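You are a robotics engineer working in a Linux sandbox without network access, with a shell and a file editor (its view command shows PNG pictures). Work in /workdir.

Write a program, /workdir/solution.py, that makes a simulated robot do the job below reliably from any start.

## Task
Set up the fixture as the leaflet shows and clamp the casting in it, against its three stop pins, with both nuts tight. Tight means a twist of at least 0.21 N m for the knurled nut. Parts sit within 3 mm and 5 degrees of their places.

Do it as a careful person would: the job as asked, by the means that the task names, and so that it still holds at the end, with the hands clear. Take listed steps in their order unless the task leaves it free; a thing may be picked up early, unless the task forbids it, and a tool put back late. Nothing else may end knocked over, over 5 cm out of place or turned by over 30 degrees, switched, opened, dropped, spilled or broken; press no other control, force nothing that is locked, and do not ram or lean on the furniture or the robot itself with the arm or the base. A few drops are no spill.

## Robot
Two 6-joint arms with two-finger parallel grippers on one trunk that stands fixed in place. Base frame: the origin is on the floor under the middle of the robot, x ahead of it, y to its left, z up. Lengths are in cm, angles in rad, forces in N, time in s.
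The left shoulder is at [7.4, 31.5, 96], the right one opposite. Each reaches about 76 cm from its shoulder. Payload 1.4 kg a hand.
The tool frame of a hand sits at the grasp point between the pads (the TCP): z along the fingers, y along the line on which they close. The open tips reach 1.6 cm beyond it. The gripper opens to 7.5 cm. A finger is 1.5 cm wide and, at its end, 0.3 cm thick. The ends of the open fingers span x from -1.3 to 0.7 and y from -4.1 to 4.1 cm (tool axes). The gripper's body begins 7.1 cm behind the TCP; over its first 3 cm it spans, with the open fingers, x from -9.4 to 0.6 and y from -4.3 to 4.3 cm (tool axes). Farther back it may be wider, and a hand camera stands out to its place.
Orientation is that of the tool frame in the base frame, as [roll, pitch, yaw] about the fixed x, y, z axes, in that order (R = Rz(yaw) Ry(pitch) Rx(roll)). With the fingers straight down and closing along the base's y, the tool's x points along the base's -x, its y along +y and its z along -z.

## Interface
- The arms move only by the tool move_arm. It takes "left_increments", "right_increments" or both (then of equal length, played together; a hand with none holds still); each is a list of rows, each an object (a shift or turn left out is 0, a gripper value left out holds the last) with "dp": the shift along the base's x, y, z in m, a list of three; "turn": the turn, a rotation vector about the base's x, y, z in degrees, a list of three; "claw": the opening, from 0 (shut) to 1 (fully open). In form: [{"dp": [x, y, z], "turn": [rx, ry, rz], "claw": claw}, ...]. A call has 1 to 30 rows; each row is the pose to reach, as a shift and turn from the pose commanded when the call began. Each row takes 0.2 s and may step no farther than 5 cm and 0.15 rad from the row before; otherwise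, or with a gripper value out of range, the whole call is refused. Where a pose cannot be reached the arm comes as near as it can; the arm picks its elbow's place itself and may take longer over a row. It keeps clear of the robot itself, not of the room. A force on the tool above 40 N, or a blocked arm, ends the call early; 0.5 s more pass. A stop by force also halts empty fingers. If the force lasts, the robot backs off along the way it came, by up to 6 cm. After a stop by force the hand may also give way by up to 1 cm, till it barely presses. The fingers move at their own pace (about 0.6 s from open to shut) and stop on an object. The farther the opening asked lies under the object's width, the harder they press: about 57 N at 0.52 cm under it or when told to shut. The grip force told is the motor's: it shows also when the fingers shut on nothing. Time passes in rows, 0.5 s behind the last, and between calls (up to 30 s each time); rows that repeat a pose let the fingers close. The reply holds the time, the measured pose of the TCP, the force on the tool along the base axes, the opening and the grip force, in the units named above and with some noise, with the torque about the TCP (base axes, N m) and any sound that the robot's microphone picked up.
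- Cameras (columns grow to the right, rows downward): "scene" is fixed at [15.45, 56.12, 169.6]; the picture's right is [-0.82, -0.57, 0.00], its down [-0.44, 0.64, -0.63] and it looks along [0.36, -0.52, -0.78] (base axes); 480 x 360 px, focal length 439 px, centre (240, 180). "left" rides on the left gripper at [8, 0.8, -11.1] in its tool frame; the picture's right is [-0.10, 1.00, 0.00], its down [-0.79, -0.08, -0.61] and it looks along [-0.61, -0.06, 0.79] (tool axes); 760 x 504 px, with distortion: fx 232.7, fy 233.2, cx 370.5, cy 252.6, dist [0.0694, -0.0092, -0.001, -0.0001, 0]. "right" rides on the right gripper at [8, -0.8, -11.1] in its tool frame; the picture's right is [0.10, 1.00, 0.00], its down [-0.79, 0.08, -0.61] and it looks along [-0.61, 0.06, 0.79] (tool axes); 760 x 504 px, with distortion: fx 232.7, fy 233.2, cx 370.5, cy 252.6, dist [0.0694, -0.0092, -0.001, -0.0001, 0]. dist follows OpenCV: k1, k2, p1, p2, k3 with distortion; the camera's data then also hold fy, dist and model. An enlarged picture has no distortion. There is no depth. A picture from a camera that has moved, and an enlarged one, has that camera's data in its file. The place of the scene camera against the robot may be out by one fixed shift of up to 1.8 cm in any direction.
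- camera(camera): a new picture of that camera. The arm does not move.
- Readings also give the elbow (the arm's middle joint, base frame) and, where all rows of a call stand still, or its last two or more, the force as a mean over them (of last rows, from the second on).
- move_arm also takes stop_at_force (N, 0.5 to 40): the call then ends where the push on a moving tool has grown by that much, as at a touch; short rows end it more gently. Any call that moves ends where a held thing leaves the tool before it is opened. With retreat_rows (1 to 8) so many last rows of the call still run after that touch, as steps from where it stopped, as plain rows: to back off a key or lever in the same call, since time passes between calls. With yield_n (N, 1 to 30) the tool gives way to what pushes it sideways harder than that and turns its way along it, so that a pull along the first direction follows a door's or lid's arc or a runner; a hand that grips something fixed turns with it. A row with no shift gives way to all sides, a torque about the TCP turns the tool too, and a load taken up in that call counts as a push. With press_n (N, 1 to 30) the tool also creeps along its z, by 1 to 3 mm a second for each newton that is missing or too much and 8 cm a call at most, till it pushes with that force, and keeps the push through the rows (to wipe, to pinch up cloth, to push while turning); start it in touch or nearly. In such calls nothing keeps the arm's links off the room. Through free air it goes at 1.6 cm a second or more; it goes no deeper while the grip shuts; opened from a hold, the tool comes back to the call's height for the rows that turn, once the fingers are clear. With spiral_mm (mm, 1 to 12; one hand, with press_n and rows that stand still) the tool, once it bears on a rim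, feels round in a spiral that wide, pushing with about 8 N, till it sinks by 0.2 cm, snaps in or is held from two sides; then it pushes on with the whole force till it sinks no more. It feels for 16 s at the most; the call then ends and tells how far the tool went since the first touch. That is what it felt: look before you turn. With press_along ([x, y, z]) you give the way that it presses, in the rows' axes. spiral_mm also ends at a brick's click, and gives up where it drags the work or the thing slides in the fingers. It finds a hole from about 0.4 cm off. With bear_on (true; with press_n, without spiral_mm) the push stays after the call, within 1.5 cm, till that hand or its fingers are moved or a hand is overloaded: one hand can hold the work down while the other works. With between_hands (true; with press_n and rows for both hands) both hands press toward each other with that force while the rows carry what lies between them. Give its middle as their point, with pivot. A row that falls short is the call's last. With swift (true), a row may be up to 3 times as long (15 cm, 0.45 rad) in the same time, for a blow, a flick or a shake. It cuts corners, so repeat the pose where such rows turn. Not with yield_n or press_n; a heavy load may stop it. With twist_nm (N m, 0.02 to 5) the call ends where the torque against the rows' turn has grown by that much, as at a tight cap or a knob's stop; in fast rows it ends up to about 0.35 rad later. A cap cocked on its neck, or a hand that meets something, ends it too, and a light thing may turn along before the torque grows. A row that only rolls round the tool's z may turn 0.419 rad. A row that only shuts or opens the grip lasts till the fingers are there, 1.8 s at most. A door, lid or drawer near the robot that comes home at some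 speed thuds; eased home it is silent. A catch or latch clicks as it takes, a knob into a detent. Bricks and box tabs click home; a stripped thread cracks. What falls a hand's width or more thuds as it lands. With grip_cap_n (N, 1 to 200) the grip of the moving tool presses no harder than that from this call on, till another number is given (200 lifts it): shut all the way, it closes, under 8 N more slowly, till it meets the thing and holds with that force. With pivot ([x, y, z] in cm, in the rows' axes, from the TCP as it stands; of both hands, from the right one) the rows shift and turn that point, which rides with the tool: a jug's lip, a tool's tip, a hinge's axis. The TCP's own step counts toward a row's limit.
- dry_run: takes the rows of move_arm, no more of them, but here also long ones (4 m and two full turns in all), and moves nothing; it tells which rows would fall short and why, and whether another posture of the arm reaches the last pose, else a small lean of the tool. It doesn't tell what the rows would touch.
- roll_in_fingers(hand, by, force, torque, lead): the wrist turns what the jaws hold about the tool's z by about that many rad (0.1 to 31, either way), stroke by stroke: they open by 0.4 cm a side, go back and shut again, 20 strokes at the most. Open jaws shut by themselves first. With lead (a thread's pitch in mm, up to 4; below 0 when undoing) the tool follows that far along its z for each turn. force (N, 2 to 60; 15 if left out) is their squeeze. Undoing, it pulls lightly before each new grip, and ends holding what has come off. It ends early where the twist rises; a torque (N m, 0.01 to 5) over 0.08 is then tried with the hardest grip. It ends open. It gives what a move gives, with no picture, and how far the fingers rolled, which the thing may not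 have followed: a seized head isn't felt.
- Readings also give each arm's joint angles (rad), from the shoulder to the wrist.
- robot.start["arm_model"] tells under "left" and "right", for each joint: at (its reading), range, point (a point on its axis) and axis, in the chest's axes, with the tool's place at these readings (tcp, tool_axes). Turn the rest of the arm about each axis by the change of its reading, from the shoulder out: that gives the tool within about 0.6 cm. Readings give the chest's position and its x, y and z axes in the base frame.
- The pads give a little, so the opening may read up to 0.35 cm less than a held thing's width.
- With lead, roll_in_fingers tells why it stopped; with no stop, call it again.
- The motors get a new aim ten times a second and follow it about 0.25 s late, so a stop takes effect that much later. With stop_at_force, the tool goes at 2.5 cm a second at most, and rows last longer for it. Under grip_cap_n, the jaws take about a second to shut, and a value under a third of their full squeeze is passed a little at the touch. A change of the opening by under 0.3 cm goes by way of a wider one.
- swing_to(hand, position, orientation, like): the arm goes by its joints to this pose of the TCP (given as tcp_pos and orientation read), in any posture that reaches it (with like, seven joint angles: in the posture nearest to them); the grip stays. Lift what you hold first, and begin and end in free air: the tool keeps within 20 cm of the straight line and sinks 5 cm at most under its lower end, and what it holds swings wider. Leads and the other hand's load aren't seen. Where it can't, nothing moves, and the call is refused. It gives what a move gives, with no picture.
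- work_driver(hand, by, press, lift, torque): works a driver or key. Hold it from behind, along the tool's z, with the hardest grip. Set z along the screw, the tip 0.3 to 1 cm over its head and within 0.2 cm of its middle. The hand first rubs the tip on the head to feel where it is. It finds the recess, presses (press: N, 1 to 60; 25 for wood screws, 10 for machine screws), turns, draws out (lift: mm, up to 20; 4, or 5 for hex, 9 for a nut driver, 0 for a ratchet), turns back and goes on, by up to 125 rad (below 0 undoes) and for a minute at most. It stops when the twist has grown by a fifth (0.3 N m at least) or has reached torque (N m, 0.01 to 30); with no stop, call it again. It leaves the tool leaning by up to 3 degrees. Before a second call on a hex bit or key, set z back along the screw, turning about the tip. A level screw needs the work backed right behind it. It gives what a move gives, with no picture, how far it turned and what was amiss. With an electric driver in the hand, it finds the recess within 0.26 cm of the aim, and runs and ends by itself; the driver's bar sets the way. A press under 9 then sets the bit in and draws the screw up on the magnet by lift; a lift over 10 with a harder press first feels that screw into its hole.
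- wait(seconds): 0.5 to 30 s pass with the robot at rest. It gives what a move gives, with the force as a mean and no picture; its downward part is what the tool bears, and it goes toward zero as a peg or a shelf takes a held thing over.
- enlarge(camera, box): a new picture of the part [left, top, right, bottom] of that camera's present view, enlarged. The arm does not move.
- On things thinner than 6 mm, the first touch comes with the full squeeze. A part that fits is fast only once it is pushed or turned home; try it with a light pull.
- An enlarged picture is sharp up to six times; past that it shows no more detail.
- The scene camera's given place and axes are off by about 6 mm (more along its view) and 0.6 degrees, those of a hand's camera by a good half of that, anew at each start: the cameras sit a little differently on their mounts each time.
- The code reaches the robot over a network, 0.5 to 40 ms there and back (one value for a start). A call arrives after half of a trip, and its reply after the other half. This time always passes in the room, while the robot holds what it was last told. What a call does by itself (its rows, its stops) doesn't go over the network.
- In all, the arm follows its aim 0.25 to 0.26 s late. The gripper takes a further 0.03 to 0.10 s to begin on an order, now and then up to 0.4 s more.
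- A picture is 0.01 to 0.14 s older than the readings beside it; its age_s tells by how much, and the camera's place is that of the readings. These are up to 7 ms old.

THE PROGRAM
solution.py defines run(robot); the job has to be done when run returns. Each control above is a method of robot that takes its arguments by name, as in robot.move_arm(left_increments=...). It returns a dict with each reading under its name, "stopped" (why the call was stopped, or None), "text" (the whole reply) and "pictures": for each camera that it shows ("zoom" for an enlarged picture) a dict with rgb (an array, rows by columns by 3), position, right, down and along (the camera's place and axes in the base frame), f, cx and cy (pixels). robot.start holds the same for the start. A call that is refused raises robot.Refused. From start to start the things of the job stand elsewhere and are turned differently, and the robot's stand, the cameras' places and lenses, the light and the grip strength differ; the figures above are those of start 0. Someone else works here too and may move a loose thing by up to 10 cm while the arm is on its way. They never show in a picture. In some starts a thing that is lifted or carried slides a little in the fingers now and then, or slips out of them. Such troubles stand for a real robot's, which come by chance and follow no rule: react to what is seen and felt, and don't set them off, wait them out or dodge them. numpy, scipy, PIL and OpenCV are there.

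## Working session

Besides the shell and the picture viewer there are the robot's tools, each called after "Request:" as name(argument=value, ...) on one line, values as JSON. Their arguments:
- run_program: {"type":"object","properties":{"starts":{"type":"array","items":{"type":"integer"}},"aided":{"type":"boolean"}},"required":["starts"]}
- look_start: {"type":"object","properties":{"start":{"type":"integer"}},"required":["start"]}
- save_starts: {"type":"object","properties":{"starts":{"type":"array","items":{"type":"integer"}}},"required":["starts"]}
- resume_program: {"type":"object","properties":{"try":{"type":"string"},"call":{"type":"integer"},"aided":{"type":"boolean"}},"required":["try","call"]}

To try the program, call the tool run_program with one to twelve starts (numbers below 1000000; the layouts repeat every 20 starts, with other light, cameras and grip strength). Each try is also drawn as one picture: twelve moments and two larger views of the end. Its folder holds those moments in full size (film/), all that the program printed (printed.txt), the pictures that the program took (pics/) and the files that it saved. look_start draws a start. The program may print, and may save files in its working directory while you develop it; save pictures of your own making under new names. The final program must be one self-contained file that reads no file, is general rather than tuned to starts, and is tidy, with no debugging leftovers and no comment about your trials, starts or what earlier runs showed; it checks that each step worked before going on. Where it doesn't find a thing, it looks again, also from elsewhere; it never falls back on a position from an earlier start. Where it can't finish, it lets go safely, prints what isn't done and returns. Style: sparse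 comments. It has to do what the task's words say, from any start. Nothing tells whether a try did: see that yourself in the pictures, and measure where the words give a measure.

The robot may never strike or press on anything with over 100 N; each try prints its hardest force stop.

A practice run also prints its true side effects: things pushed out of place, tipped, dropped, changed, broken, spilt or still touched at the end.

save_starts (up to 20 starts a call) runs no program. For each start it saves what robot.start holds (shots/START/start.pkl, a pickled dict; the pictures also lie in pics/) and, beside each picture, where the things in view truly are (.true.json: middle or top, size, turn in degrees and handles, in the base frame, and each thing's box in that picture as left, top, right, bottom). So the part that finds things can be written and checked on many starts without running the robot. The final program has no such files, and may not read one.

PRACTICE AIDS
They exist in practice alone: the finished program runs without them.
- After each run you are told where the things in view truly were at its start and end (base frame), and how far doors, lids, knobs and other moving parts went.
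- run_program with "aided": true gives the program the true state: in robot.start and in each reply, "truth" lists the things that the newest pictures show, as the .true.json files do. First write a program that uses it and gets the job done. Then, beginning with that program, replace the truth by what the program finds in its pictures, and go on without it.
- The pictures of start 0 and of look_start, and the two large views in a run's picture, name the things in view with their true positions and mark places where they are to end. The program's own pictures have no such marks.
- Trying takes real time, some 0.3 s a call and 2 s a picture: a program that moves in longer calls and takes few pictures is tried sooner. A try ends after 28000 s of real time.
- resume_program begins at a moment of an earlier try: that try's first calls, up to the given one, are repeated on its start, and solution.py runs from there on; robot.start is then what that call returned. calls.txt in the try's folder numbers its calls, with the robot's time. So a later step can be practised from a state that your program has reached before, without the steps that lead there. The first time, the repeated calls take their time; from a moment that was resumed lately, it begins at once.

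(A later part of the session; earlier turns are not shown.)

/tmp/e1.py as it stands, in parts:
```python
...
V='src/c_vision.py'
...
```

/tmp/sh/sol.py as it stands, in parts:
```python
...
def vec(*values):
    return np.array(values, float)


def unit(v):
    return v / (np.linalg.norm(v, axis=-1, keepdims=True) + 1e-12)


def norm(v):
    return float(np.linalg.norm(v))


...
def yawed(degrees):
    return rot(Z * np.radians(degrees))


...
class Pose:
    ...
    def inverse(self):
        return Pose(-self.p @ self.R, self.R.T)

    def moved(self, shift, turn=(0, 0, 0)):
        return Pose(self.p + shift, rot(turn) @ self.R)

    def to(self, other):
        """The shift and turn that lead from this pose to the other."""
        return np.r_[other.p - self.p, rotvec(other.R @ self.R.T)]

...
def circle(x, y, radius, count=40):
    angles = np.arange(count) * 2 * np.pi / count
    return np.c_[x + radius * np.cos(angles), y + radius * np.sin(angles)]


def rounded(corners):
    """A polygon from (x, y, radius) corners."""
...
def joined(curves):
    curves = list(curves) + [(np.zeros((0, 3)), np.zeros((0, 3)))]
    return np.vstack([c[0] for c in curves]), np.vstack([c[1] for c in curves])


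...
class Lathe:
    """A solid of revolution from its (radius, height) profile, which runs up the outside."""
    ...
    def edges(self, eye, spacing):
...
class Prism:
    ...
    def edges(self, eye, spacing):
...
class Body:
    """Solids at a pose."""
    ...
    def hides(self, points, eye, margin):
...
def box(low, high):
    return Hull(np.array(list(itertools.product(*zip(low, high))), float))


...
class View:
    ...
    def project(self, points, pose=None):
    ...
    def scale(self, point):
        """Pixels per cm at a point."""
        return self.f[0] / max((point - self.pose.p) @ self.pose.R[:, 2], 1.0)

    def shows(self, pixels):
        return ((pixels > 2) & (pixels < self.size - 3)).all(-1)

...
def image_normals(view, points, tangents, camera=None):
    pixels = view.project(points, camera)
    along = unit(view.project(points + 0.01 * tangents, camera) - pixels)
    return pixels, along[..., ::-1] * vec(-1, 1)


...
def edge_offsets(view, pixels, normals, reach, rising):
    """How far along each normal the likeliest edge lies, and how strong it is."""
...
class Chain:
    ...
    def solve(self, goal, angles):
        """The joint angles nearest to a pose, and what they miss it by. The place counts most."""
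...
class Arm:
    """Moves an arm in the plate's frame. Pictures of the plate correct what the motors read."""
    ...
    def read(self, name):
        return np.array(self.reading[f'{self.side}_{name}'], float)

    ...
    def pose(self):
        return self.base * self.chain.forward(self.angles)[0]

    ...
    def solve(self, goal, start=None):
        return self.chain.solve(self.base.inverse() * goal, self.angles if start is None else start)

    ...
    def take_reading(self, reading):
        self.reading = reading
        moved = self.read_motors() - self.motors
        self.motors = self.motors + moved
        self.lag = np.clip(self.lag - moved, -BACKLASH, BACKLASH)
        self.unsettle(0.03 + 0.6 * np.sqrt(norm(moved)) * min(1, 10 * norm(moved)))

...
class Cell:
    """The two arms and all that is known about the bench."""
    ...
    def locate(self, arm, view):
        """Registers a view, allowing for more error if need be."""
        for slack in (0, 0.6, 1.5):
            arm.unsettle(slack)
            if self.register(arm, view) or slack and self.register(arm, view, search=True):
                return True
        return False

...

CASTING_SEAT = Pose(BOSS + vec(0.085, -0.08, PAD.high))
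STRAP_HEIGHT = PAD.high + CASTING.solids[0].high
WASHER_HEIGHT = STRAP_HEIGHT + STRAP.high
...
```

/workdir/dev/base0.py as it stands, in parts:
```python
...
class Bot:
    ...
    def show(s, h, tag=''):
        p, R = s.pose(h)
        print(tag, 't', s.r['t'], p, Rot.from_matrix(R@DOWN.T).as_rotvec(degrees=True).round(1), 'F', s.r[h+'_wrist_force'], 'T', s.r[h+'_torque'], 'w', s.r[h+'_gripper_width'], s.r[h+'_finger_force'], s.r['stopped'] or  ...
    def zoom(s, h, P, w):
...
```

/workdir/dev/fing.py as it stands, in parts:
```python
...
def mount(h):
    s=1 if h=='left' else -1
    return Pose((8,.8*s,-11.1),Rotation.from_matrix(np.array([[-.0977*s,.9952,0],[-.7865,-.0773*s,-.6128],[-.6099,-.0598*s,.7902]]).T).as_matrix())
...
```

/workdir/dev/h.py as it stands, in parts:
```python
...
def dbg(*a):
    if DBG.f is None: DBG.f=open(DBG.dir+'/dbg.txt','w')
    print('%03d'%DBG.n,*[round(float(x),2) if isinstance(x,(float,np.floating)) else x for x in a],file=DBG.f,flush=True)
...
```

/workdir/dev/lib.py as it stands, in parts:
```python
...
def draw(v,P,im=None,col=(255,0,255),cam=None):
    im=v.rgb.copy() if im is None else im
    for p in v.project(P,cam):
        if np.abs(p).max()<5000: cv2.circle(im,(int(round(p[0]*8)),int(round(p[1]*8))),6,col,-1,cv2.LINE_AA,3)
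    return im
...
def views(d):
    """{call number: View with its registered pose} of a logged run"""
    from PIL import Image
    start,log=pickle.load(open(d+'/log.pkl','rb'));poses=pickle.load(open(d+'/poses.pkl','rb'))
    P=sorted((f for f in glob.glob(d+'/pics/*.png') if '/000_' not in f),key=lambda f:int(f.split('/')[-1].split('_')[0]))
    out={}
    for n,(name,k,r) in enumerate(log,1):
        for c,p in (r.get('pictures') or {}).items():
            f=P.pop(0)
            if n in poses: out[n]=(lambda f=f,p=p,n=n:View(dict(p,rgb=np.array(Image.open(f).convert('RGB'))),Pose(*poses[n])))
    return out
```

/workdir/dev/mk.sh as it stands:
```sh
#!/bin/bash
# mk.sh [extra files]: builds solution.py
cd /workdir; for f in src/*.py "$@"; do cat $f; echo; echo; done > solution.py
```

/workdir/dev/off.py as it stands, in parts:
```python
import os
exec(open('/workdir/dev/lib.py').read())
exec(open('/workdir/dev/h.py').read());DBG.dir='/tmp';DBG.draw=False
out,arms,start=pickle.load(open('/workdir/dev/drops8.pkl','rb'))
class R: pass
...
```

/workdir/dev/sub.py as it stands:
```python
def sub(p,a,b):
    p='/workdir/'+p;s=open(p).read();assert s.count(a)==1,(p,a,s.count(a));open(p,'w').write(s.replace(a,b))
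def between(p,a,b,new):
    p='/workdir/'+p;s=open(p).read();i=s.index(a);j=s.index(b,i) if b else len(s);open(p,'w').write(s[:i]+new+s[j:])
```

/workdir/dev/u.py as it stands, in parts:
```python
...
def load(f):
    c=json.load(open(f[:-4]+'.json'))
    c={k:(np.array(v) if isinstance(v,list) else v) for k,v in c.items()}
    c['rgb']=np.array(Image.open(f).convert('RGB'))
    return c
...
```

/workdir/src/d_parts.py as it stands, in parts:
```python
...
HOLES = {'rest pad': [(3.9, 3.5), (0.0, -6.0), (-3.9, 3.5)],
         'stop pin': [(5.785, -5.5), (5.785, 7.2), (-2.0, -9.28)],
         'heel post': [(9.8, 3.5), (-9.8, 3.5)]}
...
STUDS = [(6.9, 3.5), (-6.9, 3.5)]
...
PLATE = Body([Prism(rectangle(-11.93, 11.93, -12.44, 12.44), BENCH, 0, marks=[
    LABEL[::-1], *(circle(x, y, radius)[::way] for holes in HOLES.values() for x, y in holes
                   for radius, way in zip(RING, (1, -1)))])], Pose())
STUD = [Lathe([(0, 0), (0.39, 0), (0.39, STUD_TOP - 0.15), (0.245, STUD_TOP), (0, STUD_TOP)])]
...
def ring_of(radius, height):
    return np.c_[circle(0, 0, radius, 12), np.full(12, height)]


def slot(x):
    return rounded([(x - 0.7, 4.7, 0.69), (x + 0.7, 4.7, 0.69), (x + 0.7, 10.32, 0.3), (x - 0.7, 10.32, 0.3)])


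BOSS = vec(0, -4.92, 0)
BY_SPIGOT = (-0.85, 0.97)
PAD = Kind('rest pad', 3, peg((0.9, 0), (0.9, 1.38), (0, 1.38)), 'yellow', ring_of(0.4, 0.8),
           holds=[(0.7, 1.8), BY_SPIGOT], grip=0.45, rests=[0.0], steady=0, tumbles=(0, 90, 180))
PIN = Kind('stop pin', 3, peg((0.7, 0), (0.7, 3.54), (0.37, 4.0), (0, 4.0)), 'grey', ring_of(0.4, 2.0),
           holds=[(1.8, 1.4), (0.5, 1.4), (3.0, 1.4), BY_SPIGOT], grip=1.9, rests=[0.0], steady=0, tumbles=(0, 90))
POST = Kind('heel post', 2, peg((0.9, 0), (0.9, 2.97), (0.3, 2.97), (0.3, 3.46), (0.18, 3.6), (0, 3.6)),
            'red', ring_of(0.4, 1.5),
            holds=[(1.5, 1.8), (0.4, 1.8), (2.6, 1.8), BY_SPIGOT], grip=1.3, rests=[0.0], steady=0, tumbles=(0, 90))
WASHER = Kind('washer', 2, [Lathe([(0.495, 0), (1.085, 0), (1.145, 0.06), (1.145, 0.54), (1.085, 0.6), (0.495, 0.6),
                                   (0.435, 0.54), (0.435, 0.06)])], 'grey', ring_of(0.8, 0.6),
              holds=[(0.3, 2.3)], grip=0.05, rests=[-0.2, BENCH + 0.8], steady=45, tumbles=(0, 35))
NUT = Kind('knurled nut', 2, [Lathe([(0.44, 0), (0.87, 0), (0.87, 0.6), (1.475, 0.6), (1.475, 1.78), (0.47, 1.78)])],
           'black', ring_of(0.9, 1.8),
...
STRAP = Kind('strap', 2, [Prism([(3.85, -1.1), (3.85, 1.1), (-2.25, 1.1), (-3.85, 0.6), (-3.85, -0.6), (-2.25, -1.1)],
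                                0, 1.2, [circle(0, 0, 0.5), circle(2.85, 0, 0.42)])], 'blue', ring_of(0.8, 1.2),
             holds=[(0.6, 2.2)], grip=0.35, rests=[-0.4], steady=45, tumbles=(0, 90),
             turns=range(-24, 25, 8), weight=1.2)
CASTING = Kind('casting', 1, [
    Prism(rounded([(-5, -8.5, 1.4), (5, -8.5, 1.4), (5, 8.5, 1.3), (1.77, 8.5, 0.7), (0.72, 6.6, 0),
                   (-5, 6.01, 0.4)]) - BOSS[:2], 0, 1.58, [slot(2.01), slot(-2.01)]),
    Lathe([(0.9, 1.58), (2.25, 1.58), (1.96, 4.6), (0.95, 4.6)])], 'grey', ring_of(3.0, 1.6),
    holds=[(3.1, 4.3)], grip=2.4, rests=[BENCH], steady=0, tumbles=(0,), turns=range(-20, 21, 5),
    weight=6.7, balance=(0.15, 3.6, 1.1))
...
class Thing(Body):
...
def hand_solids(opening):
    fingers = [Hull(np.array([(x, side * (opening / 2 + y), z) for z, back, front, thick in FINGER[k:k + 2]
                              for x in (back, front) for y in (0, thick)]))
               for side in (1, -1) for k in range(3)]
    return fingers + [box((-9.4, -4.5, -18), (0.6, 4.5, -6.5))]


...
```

View /tmp/m.png

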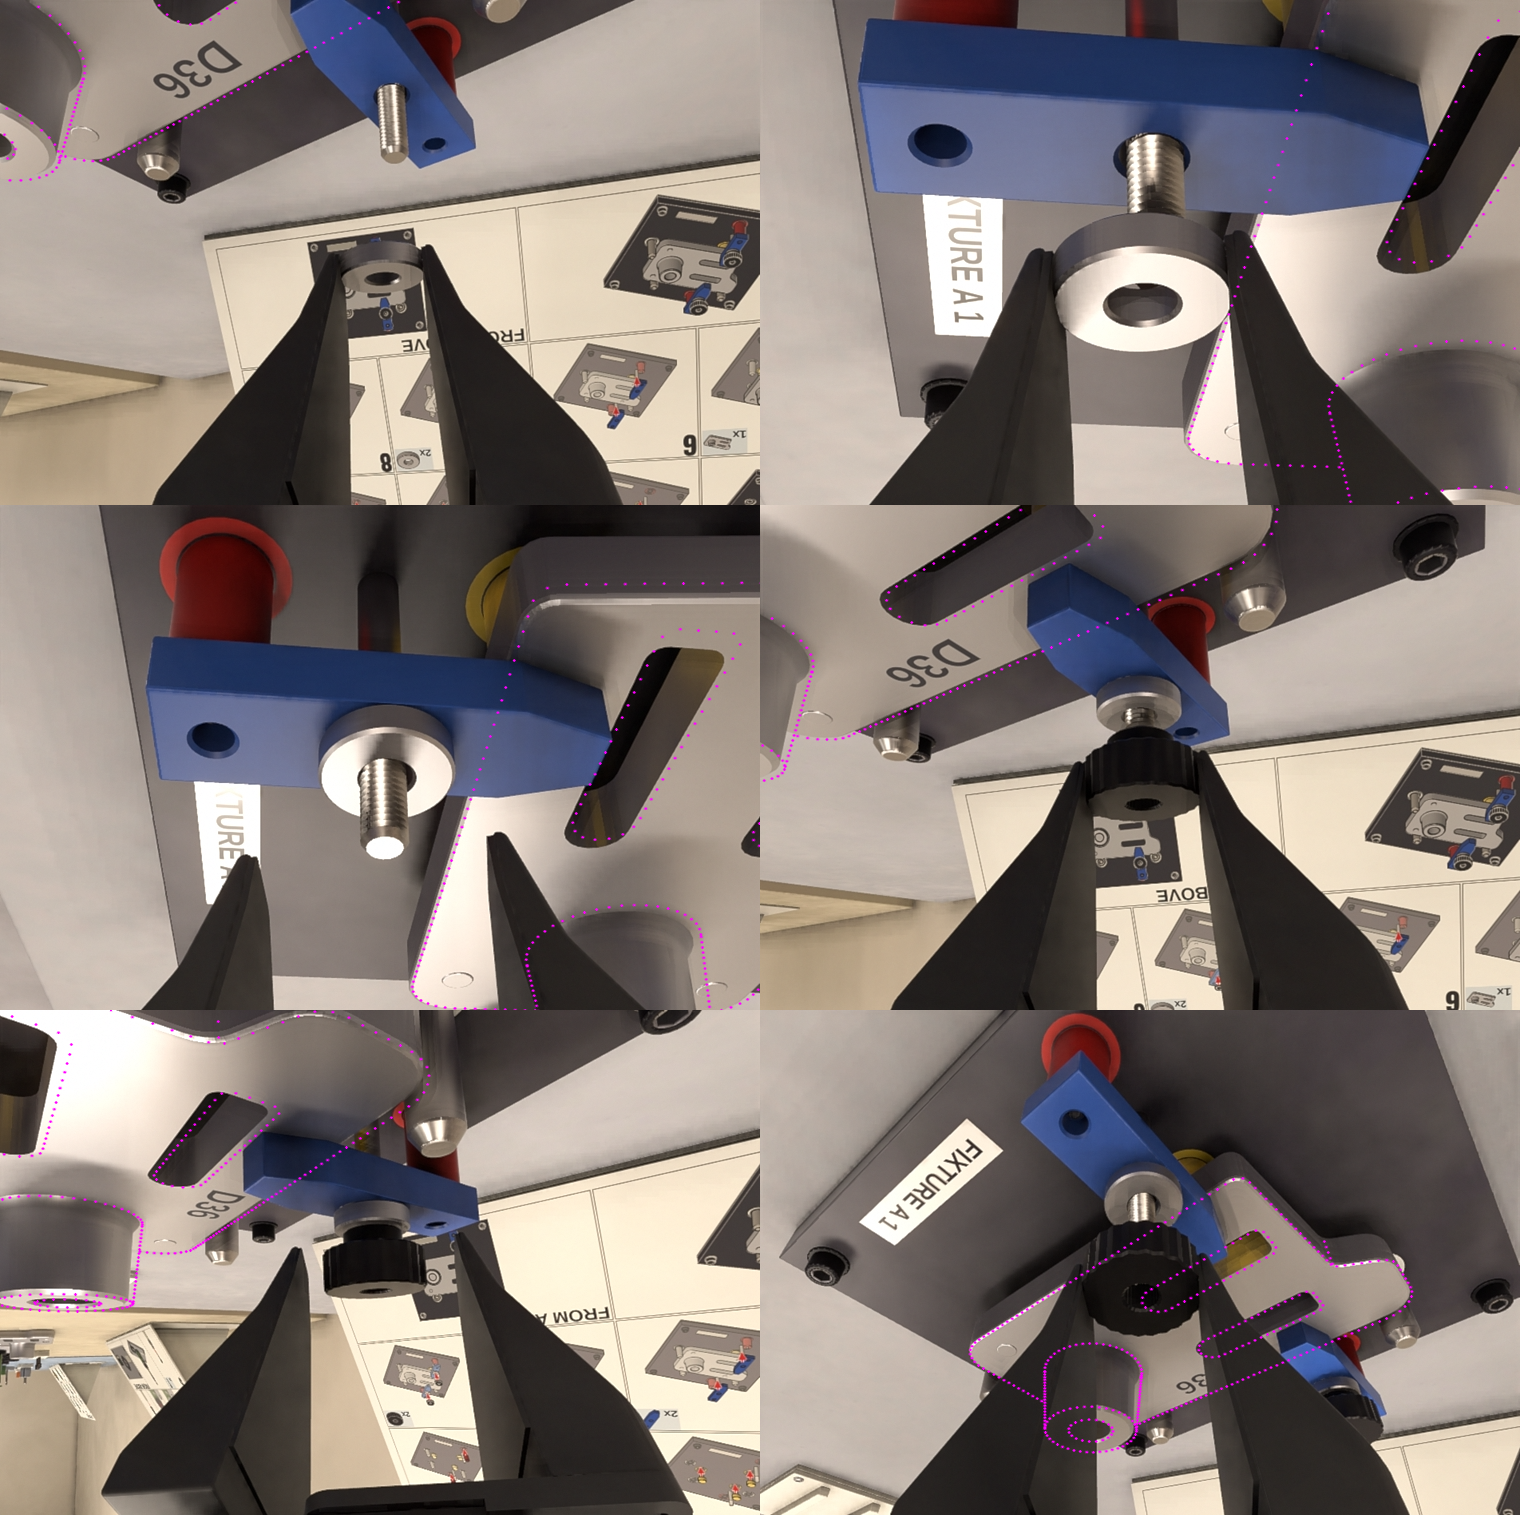

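```bash
cd /workdir; cat > /tmp/t3.py <<'EOF'
exec(open('/workdir/dev/lib.py').read())
import re
names='x0 x1 y0 y1 r00 r10 r11 ax ar bx by cy cr top sx0 sx1 sw sy0 sy1 sr0 sr1 b0 b1 bh bi bbx bby'.split()
th0=np.array([-5,5,-8.5,8.5,1.4,1.4,1.3,1.77,.7,.72,6.6,6.01,.4,1.58,-2.01,2.01,.7,4.7,10.32,.69,.3,2.25,1.96,4.6,.95,0,0.])
def solids(t):
    g=dict(zip(names,t));G=type('G',(),g)
    out=rounded([(G.x0,G.y0,G.r00),(G.x1,G.y0,G.r10),(G.x1,G.y1,G.r11),(G.ax,G.y1,G.ar),(G.bx,G.by,0),(G.x0,G.cy,G.cr)])-BOSS[:2]
    sl=[rounded([(x-G.sw,G.sy0,G.sr0),(x+G.sw,G.sy0,G.sr0),(x+G.sw,G.sy1,G.sr1),(x-G.sw,G.sy1,G.sr1)]) for x in (G.sx0,G.sx1)]
    polys=[(out,G.top),(sl[0],G.top),(sl[1],G.top),(circle(G.bbx,G.bby,G.b1),G.bh),(circle(G.bbx,G.bby,G.bi),G.bh)]
    return polys
base=solids(th0);idx=[]
for poly,z in base:
    L=np.linalg.norm(np.roll(poly,-1,0)-poly,axis=1);E=np.cumsum(L);at=np.arange(.1,E[-1],.25);s=np.searchsorted(E,at);idx.append((s,(at-E[s]+L[s])/L[s]))
def pts(t):
    P,T=[],[]
    for (poly,z),(s,fr) in zip(solids(t),idx):
        d=(np.roll(poly,-1,0)-poly)[s];P.append(np.c_[poly[s]+d*fr[:,None],np.full(len(s),z)]);T.append(np.c_[unit(d),0*fr])
    return np.vstack(P),np.vstack(T)
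seat=Pose(CASTING_SEAT.p)
studs=[Body(STUD,Pose((x,y,0))) for x,y in STUDS]
pegs=[Thing(k,Pose((x,y,0))) for k in (PIN,POST) for x,y in HOLES[k.name]]
cast=Thing(CASTING,seat)
out,arms,st=pickle.load(open('/workdir/dev/drops8.pkl','rb'))
obs=[]
for ri,s in enumerate((2,3)):
    d='/workdir/runs/030_start%d'%s;V=views(d);start,log=pickle.load(open(d+'/log.pkl','rb'))
    steps={l.split(' STEP ')[1].rsplit(' ',2)[0]:int(l[:3]) for l in open(d+'/dbg.txt') if ' STEP ' in l}
    class R: pass
    R.start=start
    for l in open(d+'/dbg.txt'):
        n=int(l[:3])
        if ' reg' in l and 'True' in l and n>=steps['far strap'] and n in V and not(s==3 and (350<n<400 or n>575)) and n not in [o['n'] for o in obs if o['r']==ri]:
            side='left' if ' reg l' in l else 'right';a=Arm(R,side,Pose());v=V[n]()
            w=next(log[i][2][side+'_gripper_width'] for i in range(n-1,0,-1) if side+'_gripper_width' in log[i][2])
            tool=v.pose*a.mount.inverse();scr=[Body(hand_solids(round(w,1))[:6],tool)]
            if w<3.5: scr.append(Body([box((-1.5,-1.5,.5),(1.5,1.5,2.5))] if n>steps['far washer'] else [box((-4,-1.5,-.5),(4,1.5,4))],tool))
            for k,(x,y) in zip(('far','near'),STUDS):
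                if n>steps[k+' strap']+20: scr.append(Thing(STRAP,Pose((x,y,STRAP_HEIGHT),yawed(0 if x>0 else 180))))
                if n>steps[k+' washer']: scr.append(Thing(WASHER,Pose((x,y,WASHER_HEIGHT))))
                if n>steps.get(k+' knurled nut',9999): scr.append(Body([Lathe([(0,4.7),(1.5,4.7),(1.5,7.3),(0,7.3)])],Pose((x,y,0))))
            al=scr+studs+pegs+[cast]
            P,T=PLATE.edges(v.pose.p,.2,al,.3);C=[(P[P[:,2]==0],T[P[:,2]==0])]
            for b in studs+pegs:
                P,T=b.edges(v.pose.p,.2,[x for x in al if x is not b],.25);C.append((b.pose(P[P[:,2]>.1]),T[P[:,2]>.1]))
            P,T=joined(C);k=v.shows(v.project(P));Q=seat(pts(th0)[0])
            m=v.shows(v.project(Q))&~cast.hides(Q,v.pose.p,-.03)
            for b in al[:-1]: m&=~b.hides(Q,v.pose.p,.3)
            obs.append(dict(n=n,r=ri,v=v,P=P[k],T=T[k],m=m,c=np.zeros(6)))
print(len(obs))
th=np.r_[th0,0,0,0,0,0,0];sig=np.r_[np.full(len(th0),.1),.05,.05,.004,.05,.05,.004];th00=th.copy();csig=np.array([.2]*3+[.01]*3)
def allpts(o,t):
    P,T=pts(t[:-6]);e=t[-6:][3*o['r']:3*o['r']+3];q=seat.moved(vec(e[0],e[1],0),Z*e[2])
    return np.vstack([o['P'],q(P[o['m']])]),np.vstack([o['T'],T[o['m']]])
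for it,reach in enumerate((.25,.2,.15,.12,.1,.08,.06,.05,.05)):
    H=np.diag(1/sig**2);g=-(th-th00)/sig**2;keep=[];sup=[]
    for o in obs:
        v=o['v'];cam=lambda c:v.pose.moved(c[:3],c[3:]);P,T=allpts(o,th);px,nm=image_normals(v,P,T,cam(o['c']))
        r=max(reach*v.scale(vec(0,0,3)),1.5);off,stn=edge_offsets(v,px,nm,r,P[:,2]==0)
        Jc=np.array([((v.project(P,cam(o['c']+e))-px)*nm).sum(1)/1e-4 for e in np.eye(6)*1e-4]).T
        Jt=np.array([((v.project(allpts(o,th+e)[0],cam(o['c']))-px)*nm).sum(1)/1e-4 for e in np.eye(len(th))*1e-4]).T
        w=np.clip((stn-.004)/.02,0,1)/(1+(off/(r/2))**2)**2/2.
        A=Jc.T@(Jc*w[:,None])+np.diag(1/csig**2);B=Jc.T@(Jt*w[:,None]);a=Jc.T@(w*off)-o['c']/csig**2
        H+=Jt.T@(Jt*w[:,None])-B.T@np.linalg.solve(A,B);g+=Jt.T@(w*off)-B.T@np.linalg.solve(A,a);keep.append((A,B,a))
        ok=(np.abs(off)<1)&(stn>.009);k=len(o['P']);sup.append((ok[:k].mean(),ok[k:].mean() if len(ok)>k else np.nan))
    dt=np.linalg.solve(H,g);th=th+dt;th[19]=min(th[19],th[16]-.005)
    for o,(A,B,a) in zip(obs,keep): o['c']=o['c']+np.linalg.solve(A,a-B@dt)
    print(it,np.nanmean(sup,0))
print({n:round(x,2) for n,x in zip(names,th)},th[-6:])
for o,s in zip(obs,sup): print(o['r'],o['n'],np.round(s,2),o['c']*vec(1,1,1,57,57,57))
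ims=[draw(o['v'],allpts(o,th)[0],cam=o['v'].pose.moved(o['c'][:3],o['c'][3:])) for o in obs if o['r']==0 and o['n'] in (423,465,477,501,551,596)]
cv2.imwrite('/tmp/m.png',np.vstack([np.hstack(ims[i:i+2]) for i in (0,2,4)])[...,::-1])
EOF
time python3 /tmp/t3.py 2>&1 | tail -90
```

```text
68
0 [0.665 0.342]
1 [0.684 0.71 ]
2 [0.687 0.771]
3 [0.703 0.797]
4 [0.716 0.817]
5 [0.728 0.828]
6 [0.739 0.835]
7 [0.743 0.849]
8 [0.744 0.851]
{'x0': np.float64(-4.95), 'x1': np.float64(4.97), 'y0': np.float64(-8.48), 'y1': np.float64(8.4), 'r00': np.float64(1.4), 'r10': np.float64(1.33), 'r11': np.float64(1.18), 'ax': np.float64(1.82), 'ar': np.float64(0.88), 'bx': np.float64(0.79), 'by': np.float64(6.56), 'cy': np.float64(6.0), 'cr': np.float64(0.49), 'top': np.float64(1.53), 'sx0': np.float64(-1.97), 'sx1': np.float64(2.02), 'sw': np.float64(0.69), 'sy0': np.float64(4.57), 'sy1': np.float64(10.17), 'sr0': np.float64(0.67), 'sr1': np.float64(0.34), 'b0': np.float64(2.25), 'b1': np.float64(1.97), 'bh': np.float64(4.52), 'bi': np.float64(0.91), 'bbx': np.float64(-0.03), 'bby': np.float64(-0.03)} [-0.009 -0.057 -0.001  0.048 -0.051  0.001]
0 303 [0.65 0.83] [ 0.051 -0.039 -0.148 -0.111 -0.181  0.158]
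0 318 [0.74 0.69] [ 0.138  0.002  0.047 -0.107  0.689  0.095]
0 334 [0.81 0.89] [-0.072  0.011 -0.086 -0.054 -0.267  0.02 ]
0 336 [0.84 0.94] [ 0.057 -0.051 -0.241  0.106 -0.417  0.333]
0 340 [0.83 0.97] [ 0.072 -0.048 -0.252  0.121 -0.427  0.313]
0 343 [0.83 0.97] [ 0.061 -0.047 -0.258  0.113 -0.448  0.309]
0 346 [0.81 0.97] [ 0.056 -0.048 -0.245  0.118 -0.438  0.304]
0 363 [0.59 0.97] [-0.04  -0.052 -0.087  0.029 -0.213  0.216]
0 367 [0.76 0.98] [-0.06  -0.058 -0.089  0.034 -0.25   0.225]
0 381 [0.68 0.76] [-0.013  0.024  0.001 -0.112  0.003 -0.022]
0 398 [0.89 0.9 ] [ 0.021  0.062 -0.01  -0.144  0.082  0.014]
0 400 [0.9  0.74] [-0.012  0.081 -0.098 -0.083 -0.184 -0.1  ]
0 406 [0.87 1.  ] [ 0.023 -0.016 -0.009  0.034  0.105  0.102]
0 410 [0.72 0.89] [ 0.05  -0.024  0.018  0.035  0.226  0.12 ]
0 423 [0.79 0.83] [-0.125 -0.078 -0.046  0.113 -0.28   0.207]
0 425 [1. 1.] [-0.13  -0.026 -0.053  0.063 -0.332  0.088]
0 432 [0.54 0.71] [-0.198 -0.048  0.16   0.035  0.272  0.454]
0 436 [0.58 0.95] [-0.135  0.022  0.068 -0.025 -0.053  0.016]
0 451 [0.91 0.97] [ 0.132  0.202 -0.197 -0.508  0.018 -0.316]
0 453 [0.67 1.  ] [ 0.092  0.287 -0.157 -0.505  0.156 -0.08 ]
0 463 [0.89 1.  ] [ 0.079  0.272 -0.088 -0.342  0.267  0.008]
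0 465 [0.71 0.94] [ 0.064  0.31  -0.155 -0.501  0.163 -0.013]
0 467 [0.68 1.  ] [ 0.087  0.273 -0.142 -0.474  0.239  0.004]
0 473 [0.65 0.71] [ 0.199  0.186 -0.087 -0.276  0.328 -0.282]
0 477 [0.73 0.85] [ 0.153  0.224 -0.096 -0.357  0.371 -0.12 ]
0 491 [0.8  0.89] [-0.026  0.022 -0.018 -0.065 -0.052 -0.001]
0 493 [0.75 0.92] [-0.032  0.017 -0.028 -0.045 -0.099  0.011]
0 496 [0.77 0.92] [-0.051  0.002 -0.023 -0.02  -0.109  0.075]
0 501 [0.72 0.9 ] [-0.024  0.019 -0.068 -0.082 -0.167 -0.038]
0 503 [0.69 0.75] [-0.033 -0.012 -0.085 -0.067 -0.257  0.017]
0 515 [0.72 0.75] [ 0.041 -0.024 -0.079 -0.084 -0.136 -0.098]
0 527 [0.71 0.76] [ 0.131 -0.013 -0.071 -0.201  0.058 -0.25 ]
0 539 [0.7  0.76] [ 0.177 -0.02  -0.099 -0.242  0.058 -0.336]
0 551 [0.73 0.79] [ 0.222 -0.04  -0.074 -0.131  0.131 -0.459]
0 559 [0.72 0.77] [ 0.216 -0.054 -0.044 -0.131  0.23  -0.396]
0 576 [0.67 0.77] [ 0.132 -0.049  0.04   0.107  0.268 -0.189]
0 594 [0.77 0.98] [ 0.058 -0.028  0.05   0.077  0.172  0.001]
0 596 [0.77 0.95] [ 0.076 -0.016  0.057  0.062  0.255 -0.008]
0 600 [0.75 0.92] [ 0.048 -0.006  0.041  0.024  0.184  0.   ]
0 602 [0.66 0.9 ] [-0.037 -0.062 -0.011  0.188 -0.134  0.013]
0 614 [0.68 0.89] [ 0.005 -0.021 -0.001  0.072 -0.016 -0.008]
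0 626 [0.68 0.89] [ 0.002 -0.015  0.002  0.061 -0.031 -0.023]
0 638 [0.66 0.89] [-0.008 -0.025  0.005  0.077 -0.043  0.   ]
0 655 [0.68 0.84] [ 0.017 -0.041  0.016  0.11   0.018  0.014]
1 321 [0.66 0.86] [ 0.102 -0.089 -0.069  0.01  -0.017  0.331]
1 337 [0.8  0.82] [ 0.054  0.019 -0.002 -0.096  0.221 -0.011]
1 405 [0.59 0.46] [ 0.171 -0.05   0.14  -0.085  0.657  0.377]
1 409 [0.72 0.92] [-0.047  0.1   -0.015 -0.295 -0.031 -0.054]
1 426 [0.78 0.75] [-0.006  0.009  0.016 -0.073 -0.01  -0.033]
1 439 [0.76 0.87] [-0.036  0.02  -0.112 -0.198 -0.122  0.073]
1 451 [0.92 0.75] [-0.003 -0.001 -0.014  0.008 -0.02  -0.003]
1 453 [0.95 0.68] [-0.037 -0.054 -0.092  0.271 -0.314 -0.147]
1 461 [0.92 0.65] [-0.037 -0.015 -0.08   0.153 -0.232 -0.125]
1 466 [0.87 0.92] [ 0.049 -0.04  -0.012  0.128  0.162  0.119]
1 470 [0.77 0.76] [ 0.053 -0.031 -0.     0.07   0.199  0.12 ]
1 484 [0.65 0.8 ] [-0.142 -0.008 -0.057  0.021 -0.347  0.015]
1 486 [0.96 1.  ] [-0.156  0.031 -0.062 -0.064 -0.378 -0.07 ]
1 498 [0.62 0.5 ] [-0.263 -0.178  0.02   0.091 -0.025  0.862]
1 502 [0.63 0.88] [-0.096 -0.146 -0.245  0.189 -0.667  0.269]
1 516 [0.82 0.94] [ 0.087  0.202 -0.098 -0.271  0.043 -0.171]
1 518 [0.7  0.81] [ 0.123  0.253 -0.021 -0.245  0.427  0.022]
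1 524 [0.77 0.91] [ 0.098  0.246 -0.024 -0.211  0.298 -0.002]
1 535 [0.66 0.72] [ 0.163  0.22  -0.042 -0.259  0.666  0.022]
1 539 [0.71 0.82] [-0.009  0.313  0.03  -0.219 -0.116  0.001]
1 555 [0.7  0.84] [-0.085 -0.029  0.028  0.059 -0.089  0.034]
1 557 [0.67 0.92] [-0.084  0.029  0.019 -0.043 -0.093 -0.07 ]
1 568 [0.63 0.86] [-0.052  0.016 -0.009 -0.014 -0.102 -0.051]
1 570 [0.64 0.75] [ 0.063 -0.005 -0.148 -0.224 -0.236 -0.205]
real	2m12.794s
user	2m8.700s
sys	0m0.846s
```

```bash
cd /workdir; cat > /tmp/e.py <<'EOF'
exec(open('/workdir/dev/sub.py').read())
sub('src/d_parts.py',"rounded([(x - 0.7, 4.7, 0.69), (x + 0.7, 4.7, 0.69), (x + 0.7, 10.32, 0.3), (x - 0.7, 10.32, 0.3)])","rounded([(x - 0.69, 4.6, 0.67), (x + 0.69, 4.6, 0.67), (x + 0.69, 10.2, 0.34), (x - 0.69, 10.2, 0.34)])")
sub('src/d_parts.py',"BOSS = vec(0, -4.92, 0)","BOSS = vec(0, -4.95, 0)")
between('src/d_parts.py',"    Prism(rounded([(-5, -8.5, 1.4)","    holds=[(3.1, 4.3)]","""    Prism(rounded([(-4.96, -8.48, 1.4), (4.96, -8.48, 1.35), (4.96, 8.4, 1.2), (1.81, 8.4, 0.88), (0.78, 6.56, 0),
                   (-4.96, 6.0, 0.5)]) - BOSS[:2], 0, 1.53, [slot(2.0), slot(-2.0)]),
    Lathe([(0.9, 1.53), (2.25, 1.53), (1.97, 4.52), (0.91, 4.52)])], 'grey', ring_of(3.0, 1.6),
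""")
sub('src/i_job.py',"vec(0.085, -0.08, PAD.high)","vec(0.115, -0.125, PAD.high)")
sub('src/i_job.py',"STRAP_HEIGHT = PAD.high + CASTING.solids[0].high","STRAP_HEIGHT = 2.97")
EOF
python3 /tmp/e.py; cat > /tmp/sh/mk.py <<'EOF'
import glob
old=''.join(open(f).read()+'\n\n' for f in sorted(glob.glob('/tmp/src030/*.py')))
new=''.join(open(f).read()+'\n\n' for f in sorted(glob.glob('/workdir/src/*.py')))
s=old+'''
np.set_printoptions(precision=2,suppress=True,linewidth=250,floatmode="fixed",sign=" ")
D=vec(1,1,1,57.3,57.3,57.3)
class DBG: dir='.'
N={};exec(%r,N)
# a second cell with the new code that follows the same readings
_init=Cell.__init__
def init(c,robot):
    _init(c,robot);c.twin=N['Job'](robot);c.synced=set()
Cell.__init__=init
_take=Arm.take_reading
TW={}
def take(a,r):
    _take(a,r)
    if a.side in TW: TW[a.side].take_reading(r)
Arm.take_reading=take
KN={k.name:k for k in N['SUPPLY']['left']+N['SUPPLY']['right']}
def P(p): return N['Pose'](p.p,p.R)
_loc=Cell.locate
def loc(c,arm,view):
    t=c.twin;a=getattr(t,arm.side)
    if not any(x.kind is POST for x in c.placed): return _loc(c,arm,view)
    if arm.side not in TW:
        TW[arm.side]=a
        for k in ('motors','lag','errors','spread'): setattr(a,k,getattr(arm,k).copy())
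        a.base,a.mount,a.reading=P(arm.base),P(arm.mount),arm.reading
    def conv(x):
        p=P(x.pose)
        if abs(abs(p.p[0])-7)<.01: p.p[0]*=6.9/7
        return N['Thing'](KN[x.kind.name],N['CASTING_SEAT'] if x.kind is CASTING and x in c.placed else p)
    t.placed=[conv(x) for x in c.placed];t.loose=[conv(x) for x in c.loose]
    t.landmarks=t.studs+[x for x in t.placed if x.kind.name in('stop pin','heel post') or x.kind.name=='casting' and arm.side=='left']
    a.held=arm.held and conv(arm.held);a.in_hand=arm.in_hand and P(arm.in_hand)
    sup=[];f=N['Cell'].sight_plate
    t.sight_plate=lambda *x:(lambda r:(sup.append('%%.2f/%%d'%%(r.support,r.count)),r)[1])(f(t,*x))
    p=a.pose;ok=t.locate(a,view);r=_loc(c,arm,view)
    print(c.robot.i,arm.side[0],r,ok,*sup,p.to(a.pose)*D,'new-old',arm.pose.to(a.pose)*D,arm.pose.p,flush=True)
    return r
Cell.locate=loc
'''%new
open('/tmp/sh/sol.py','w').write(s)
EOF
python3 /tmp/sh/mk.py; (timeout 570 python3 /tmp/sh/rp.py runs/030_start2 > /tmp/sh/2.txt 2>&1) & (timeout 570 python3 /tmp/sh/rp.py runs/030_start3 > /tmp/sh/3.txt 2>&1) ; wait; cat /tmp/sh/2.txt /tmp/sh/3.txt | cut -c1-190
```

```text
241 l True True 0.80/436 [-0.04  0.02 -0.06  0.11  0.07  0.19] new-old [-0.02 -0.00  0.01  0.04  0.02  0.09] [ 8.72  3.77  5.16]
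255 l True True 0.96/592 [-0.04  0.01 -0.04 -0.02 -0.03 -0.23] new-old [-0.00  0.00  0.00 -0.01 -0.00 -0.00] [-10.62   3.47   6.31]
257 l True True 0.85/563 [ 0.06  0.05 -0.01  0.01 -0.04  0.11] new-old [ 0.00  0.00  0.00 -0.00  0.00 -0.00] [-10.62   3.80   4.58]
270 l True True 0.79/422 [-0.00  0.03  0.00  0.09 -0.02  0.01] new-old [-0.00  0.01  0.00 -0.01  0.01 -0.02] [-10.51   3.58   2.97]
274 l True True 0.89/867 [ 0.01  0.03 -0.04 -0.01  0.08  0.07] new-old [-0.00  0.01  0.00 -0.03  0.01 -0.02] [-10.62   3.69   5.96]
287 r True True 0.82/222 [-0.29  0.02 -0.35 -0.79  0.46  0.27] new-old [ 0.07 -0.06 -0.05  0.18  0.06 -0.08] [-2.00 -4.29 12.88]
289 r True True 0.75/197 [ 0.16 -0.30  0.06 -0.16 -0.08 -0.36] new-old [ 0.08 -0.05 -0.04  0.16  0.01 -0.06] [-1.08 -4.86  9.34]
293 r True True 0.82/306 [-0.04 -0.07 -0.04  0.18 -0.05  0.11] new-old [ 0.07 -0.06 -0.05  0.20 -0.14  0.14] [-1.26 -4.72  5.88]
297 r True True 0.24/91 0.73/298 [-0.17  0.24  0.15  0.45  0.19  0.14] new-old [ 0.08 -0.06 -0.05  0.20 -0.23  0.13] [-0.41 -5.11  5.35]
299 r True True 0.22/80 0.73/286 [-0.13  0.14 -0.02  0.21  0.23  0.22] new-old [ 0.08 -0.07 -0.06  0.23 -0.21  0.15] [-0.34 -5.12  5.36]
303 r True True 0.62/251 [ 0.18 -0.19 -0.07 -0.50 -0.43 -0.32] new-old [ 0.02 -0.06 -0.05  0.19 -0.06  0.14] [-0.36 -5.19  7.77]
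318 r True True 0.72/329 [ 0.13  0.19  0.04  0.45 -0.28 -0.12] new-old [ 0.01 -0.00 -0.02  0.01  0.01 -0.01] [-9.66 -5.32  4.21]
334 l True True 0.81/330 [-0.17 -0.20  0.11 -0.03 -0.20  0.01] new-old [-0.04 -0.00 -0.01  0.01 -0.09  0.11] [ 5.76  3.42  9.73]
336 l True True 0.86/275 [ 0.02  0.04 -0.00 -0.13 -0.06  0.10] new-old [-0.04 -0.01 -0.01  0.02 -0.14  0.12] [ 5.97  3.55  8.20]
340 l True True 0.84/275 [-0.02  0.01 -0.03  0.02  0.06 -0.03] new-old [-0.05 -0.01 -0.00  0.03 -0.15  0.12] [ 6.12  3.58  8.19]
343 l True True 0.82/270 [-0.02  0.01 -0.03  0.03  0.05 -0.00] new-old [-0.06 -0.01  0.00  0.04 -0.15  0.12] [ 6.12  3.58  8.21]
346 l True True 0.83/273 [ 0.01 -0.00  0.00 -0.02 -0.02 -0.00] new-old [-0.06 -0.01  0.00  0.03 -0.15  0.12] [ 6.11  3.59  8.22]
363 l True True 0.82/306 [ 0.10  0.01  0.03 -0.06 -0.18 -0.06] new-old [-0.01  0.01 -0.04  0.00 -0.25  0.14] [ 6.31  3.53  5.05]
367 l True True 0.82/314 [-0.04  0.02 -0.03  0.02  0.11 -0.03] new-old [-0.03 -0.00 -0.02  0.02 -0.21  0.13] [ 6.40  3.48  7.86]
381 r True True 0.75/326 [ 0.30 -0.14 -0.00  0.20 -0.41 -0.18] new-old [ 0.00  0.00 -0.00  0.01  0.00 -0.03] [-8.48 -6.78  4.54]
398 l True True 0.79/457 [ 0.04 -0.02  0.04 -0.14  0.28  0.12] new-old [ 0.00  0.02 -0.01 -0.09  0.04  0.04] [-7.27  3.42  9.94]
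400 l True True 0.67/386 [ 0.03  0.04  0.01  0.15  0.03  0.11] new-old [ 0.02  0.02 -0.02 -0.06  0.13  0.09] [-7.23  3.52  8.29]
406 l True True 0.79/353 [ 0.01  0.01 -0.01  0.07  0.08  0.14] new-old [-0.00  0.01 -0.03 -0.05  0.25  0.26] [-7.14  3.53  4.84]
410 l True True 0.73/478 [ 0.01  0.00 -0.05  0.04  0.03 -0.08] new-old [ 0.01  0.01 -0.02 -0.04  0.21  0.18] [-7.09  3.52  7.24]
423 l True True 0.69/211 [-0.08 -0.24  0.14 -0.09 -0.32 -0.51] new-old [-0.02 -0.05 -0.03  0.07 -0.15  0.11] [  6.07   3.40  10.56]
425 l True True 0.99/140 [ 0.07  0.10  0.00  0.06 -0.16  0.13] new-old [-0.04 -0.05 -0.02  0.13 -0.24  0.18] [ 6.14  4.00  7.76]
432 l True True 0.55/149 [ 0.02  0.04 -0.02  0.02 -0.03  0.14] new-old [-0.13  0.08  0.11 -0.14  0.22 -0.26] [ 6.30  3.76  5.64]
436 l True True 0.68/287 [-0.06  0.02 -0.04  0.13  0.09  0.10] new-old [-0.15  0.08  0.16 -0.14  0.22 -0.18] [ 6.12  3.84  7.87]
451 l True True 0.82/432 [ 0.01 -0.03 -0.07 -0.01 -0.16  0.11] new-old [ 0.08  0.15 -0.09 -0.60  0.10 -0.28] [-7.24  3.68 10.02]
453 l True True 0.70/244 [ 0.04  0.05  0.03 -0.07  0.06  0.08] new-old [ 0.08  0.23 -0.08 -0.58  0.23 -0.11] [-7.00  3.69  7.84]
463 l True True 0.69/244 [ 0.04  0.03 -0.02  0.04 -0.04 -0.03] new-old [ 0.08  0.24 -0.08 -0.59  0.26 -0.08] [-6.85  3.71  7.59]
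465 l True True 0.82/291 [-0.02  0.01 -0.02  0.01  0.08  0.06] new-old [ 0.07  0.25 -0.07 -0.58  0.32 -0.02] [-7.28  4.00  7.64]
467 l True True 0.73/264 [ 0.02 -0.01  0.00 -0.04 -0.01  0.03] new-old [ 0.08  0.24 -0.07 -0.57  0.31 -0.02] [-7.11  3.95  7.96]
473 l True True 0.74/305 [-0.04 -0.07  0.03 -0.09  0.04 -0.16] new-old [ 0.09  0.25 -0.05 -0.55  0.22 -0.16] [-7.05  3.70  5.80]
477 l True True 0.73/450 [-0.01  0.03 -0.04  0.04  0.10  0.11] new-old [ 0.08  0.26 -0.04 -0.54  0.33  0.00] [-7.22  3.74  7.96]
491 l True True 0.73/277 [-0.13 -0.16  0.07  0.11 -0.00 -0.18] new-old [ 0.00  0.06 -0.02 -0.24 -0.03 -0.08] [  6.27   4.19  10.66]
493 l True True 0.73/248 [ 0.04  0.05  0.03  0.10 -0.06  0.03] new-old [ 0.00  0.02 -0.02 -0.15 -0.09 -0.09] [ 6.31  4.11  8.79]
496 l True True 0.72/245 [-0.01  0.01 -0.00  0.01  0.03  0.03] new-old [ 0.00  0.01 -0.02 -0.13 -0.09 -0.10] [ 6.30  3.86  8.74]
501 l True True 0.77/265 [-0.03 -0.06  0.00 -0.06  0.01 -0.12] new-old [-0.00  0.03 -0.02 -0.11 -0.08 -0.07] [ 6.23  3.78  7.60]
503 l True True 0.73/211 [ 0.04  0.09  0.00  0.14 -0.04  0.31] new-old [-0.02  0.01 -0.02  0.03 -0.16  0.06] [ 6.41  4.38  7.50]
515 l True True 0.74/210 [ 0.02 -0.03  0.00 -0.01 -0.08 -0.21] new-old [ 0.02 -0.01 -0.03 -0.07 -0.14 -0.05] [ 6.45  4.20  7.07]
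527 l True True 0.75/215 [ 0.01  0.01 -0.01 -0.08  0.10  0.13] new-old [ 0.07 -0.02 -0.02 -0.14  0.12 -0.15] [ 6.43  4.12  7.19]
539 l True True 0.75/217 [-0.02 -0.03  0.02  0.06 -0.06 -0.11] new-old [ 0.11 -0.04 -0.04 -0.22  0.15 -0.29] [ 6.35  4.16  7.13]
551 l True True 0.75/218 [ 0.02  0.00 -0.04  0.02 -0.05  0.00] new-old [ 0.13 -0.08 -0.06 -0.11  0.21 -0.43] [ 6.31  4.19  6.58]
559 l True True 0.76/222 [-0.00 -0.01  0.02  0.04  0.06  0.02] new-old [ 0.14 -0.09 -0.05 -0.07  0.27 -0.38] [ 6.33  4.31  6.39]
576 l True True 0.72/210 [ 0.00  0.04  0.07  0.06 -0.06  0.16] new-old [ 0.09 -0.04 -0.01  0.15  0.36 -0.19] [ 6.24  4.22  6.48]
594 l True True 0.78/411 [ 0.04  0.02 -0.09 -0.46  0.33 -0.00] new-old [ 0.05 -0.01  0.02  0.04  0.23  0.01] [-7.13  3.51 10.59]
596 l True True 0.76/478 [ 0.02  0.03 -0.07  0.03  0.04  0.09] new-old [ 0.04  0.00  0.01  0.01  0.23 -0.00] [-7.02  3.51  8.86]
600 l True True 0.75/471 [ 0.00 -0.01  0.03 -0.05 -0.03  0.01] new-old [ 0.03  0.00  0.00 -0.02  0.20  0.02] [-6.99  3.55  7.83]
602 l True True 0.73/438 [ 0.06  0.02 -0.02  0.19 -0.24  0.22] new-old [ 0.02 -0.01  0.01  0.07  0.10  0.01] [-6.98  3.45  7.96]
614 l True True 0.75/449 [-0.06 -0.05 -0.05  0.02 -0.04 -0.15] new-old [ 0.01 -0.00 -0.00 -0.00  0.04  0.03] [-7.13  3.47  7.68]
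626 l True True 0.73/444 [-0.00  0.00 -0.03 -0.04 -0.00  0.08] new-old [ 0.00  0.00 -0.01 -0.03  0.01  0.01] [-7.02  3.53  7.15]
638 l True True 0.72/453 [ 0.06  0.05 -0.01  0.06 -0.06 -0.02] new-old [ 0.00 -0.00  0.00  0.01 -0.01  0.01] [-7.10  3.67  7.10]
655 l True True 0.70/432 [-0.02 -0.03  0.00  0.13 -0.03  0.13] new-old [ 0.01 -0.01  0.00 -0.00  0.03  0.04] [-7.36  3.45  7.00]
The casting is clamped against its stop pins, and both nuts are tight.
247 l True True 0.74/396 [-0.06 -0.01 -0.05  0.03  0.11  0.13] new-old [-0.05 -0.01  0.03  0.01  0.08  0.03] [ 8.94  3.69  5.73]
264 l True True 0.97/580 [-0.04  0.05 -0.03  0.14 -0.05 -0.10] new-old [ 0.00 -0.00 -0.00  0.01 -0.01  0.00] [-10.61   3.83   6.25]
266 l True True 0.80/458 [ 0.03  0.02  0.01 -0.00  0.02  0.05] new-old [-0.00  0.00  0.00 -0.01  0.01 -0.01] [-10.68   3.58   4.20]
275 l True True 0.78/362 [-0.02  0.03 -0.04  0.11  0.05 -0.07] new-old [-0.00  0.00  0.00 -0.00  0.01 -0.01] [-10.56   3.59   2.72]
279 l True True 0.89/792 [ 0.02 -0.00 -0.02 -0.06  0.06  0.07] new-old [-0.00  0.01  0.00 -0.02  0.02 -0.01] [-10.31   3.40   6.22]
287 r True True 0.87/445 [-0.33 -0.05 -0.13 -0.00  0.23  0.01] new-old [-0.00  0.02 -0.01 -0.01 -0.05  0.02] [  5.35 -27.65  10.80]
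replay ends at 301 enlarge
```

```bash
cd /workdir; cat dev/x11.py; dev/mk.sh dev/h.py dev/x11.py; python3 -c "exec(open('solution.py').read())"; rm -rf /tmp/src031; cp -r src /tmp/src031
```

```text
DBG.t0=time.time();DBG.dropped=set();DBG.rng=np.random.default_rng(3)
class Enough(BaseException): pass
@hook(Handler,'bring')
def _(f,c,arm,seat,stance,lift):
    key=(arm.held.kind.name,tuple(seat.p))
    if arm.held.kind in ((PAD,PIN,POST) if c.robot.start['left_tcp_pos'][0]>25 else (STRAP,WASHER,NUT)) and key not in DBG.dropped:
        DBG.dropped.add(key)
        route=arm.route(c.carrying(arm,seat.moved(4*Z),stance),CARRY)
        arm.drive(route[:int(len(route)*DBG.rng.uniform(.1,.9))+1])
        dbg('DROP',arm.held.kind.name,(arm.pose*arm.in_hand).p)
        arm.grip(arm.width+1);arm.grip(0)
    return f(c,arm,seat,stance,lift)
@hook(Job,'persist')
def _(f,c,name,*a):
    if c.robot.start['left_tcp_pos'][0]>25 and name=='casting': return False
    return f(c,name,*a)
@hook(Retriever,'review')
def _(f,c,*a):
    if len(c.misses)>7: raise Enough
    return f(c,*a)
```

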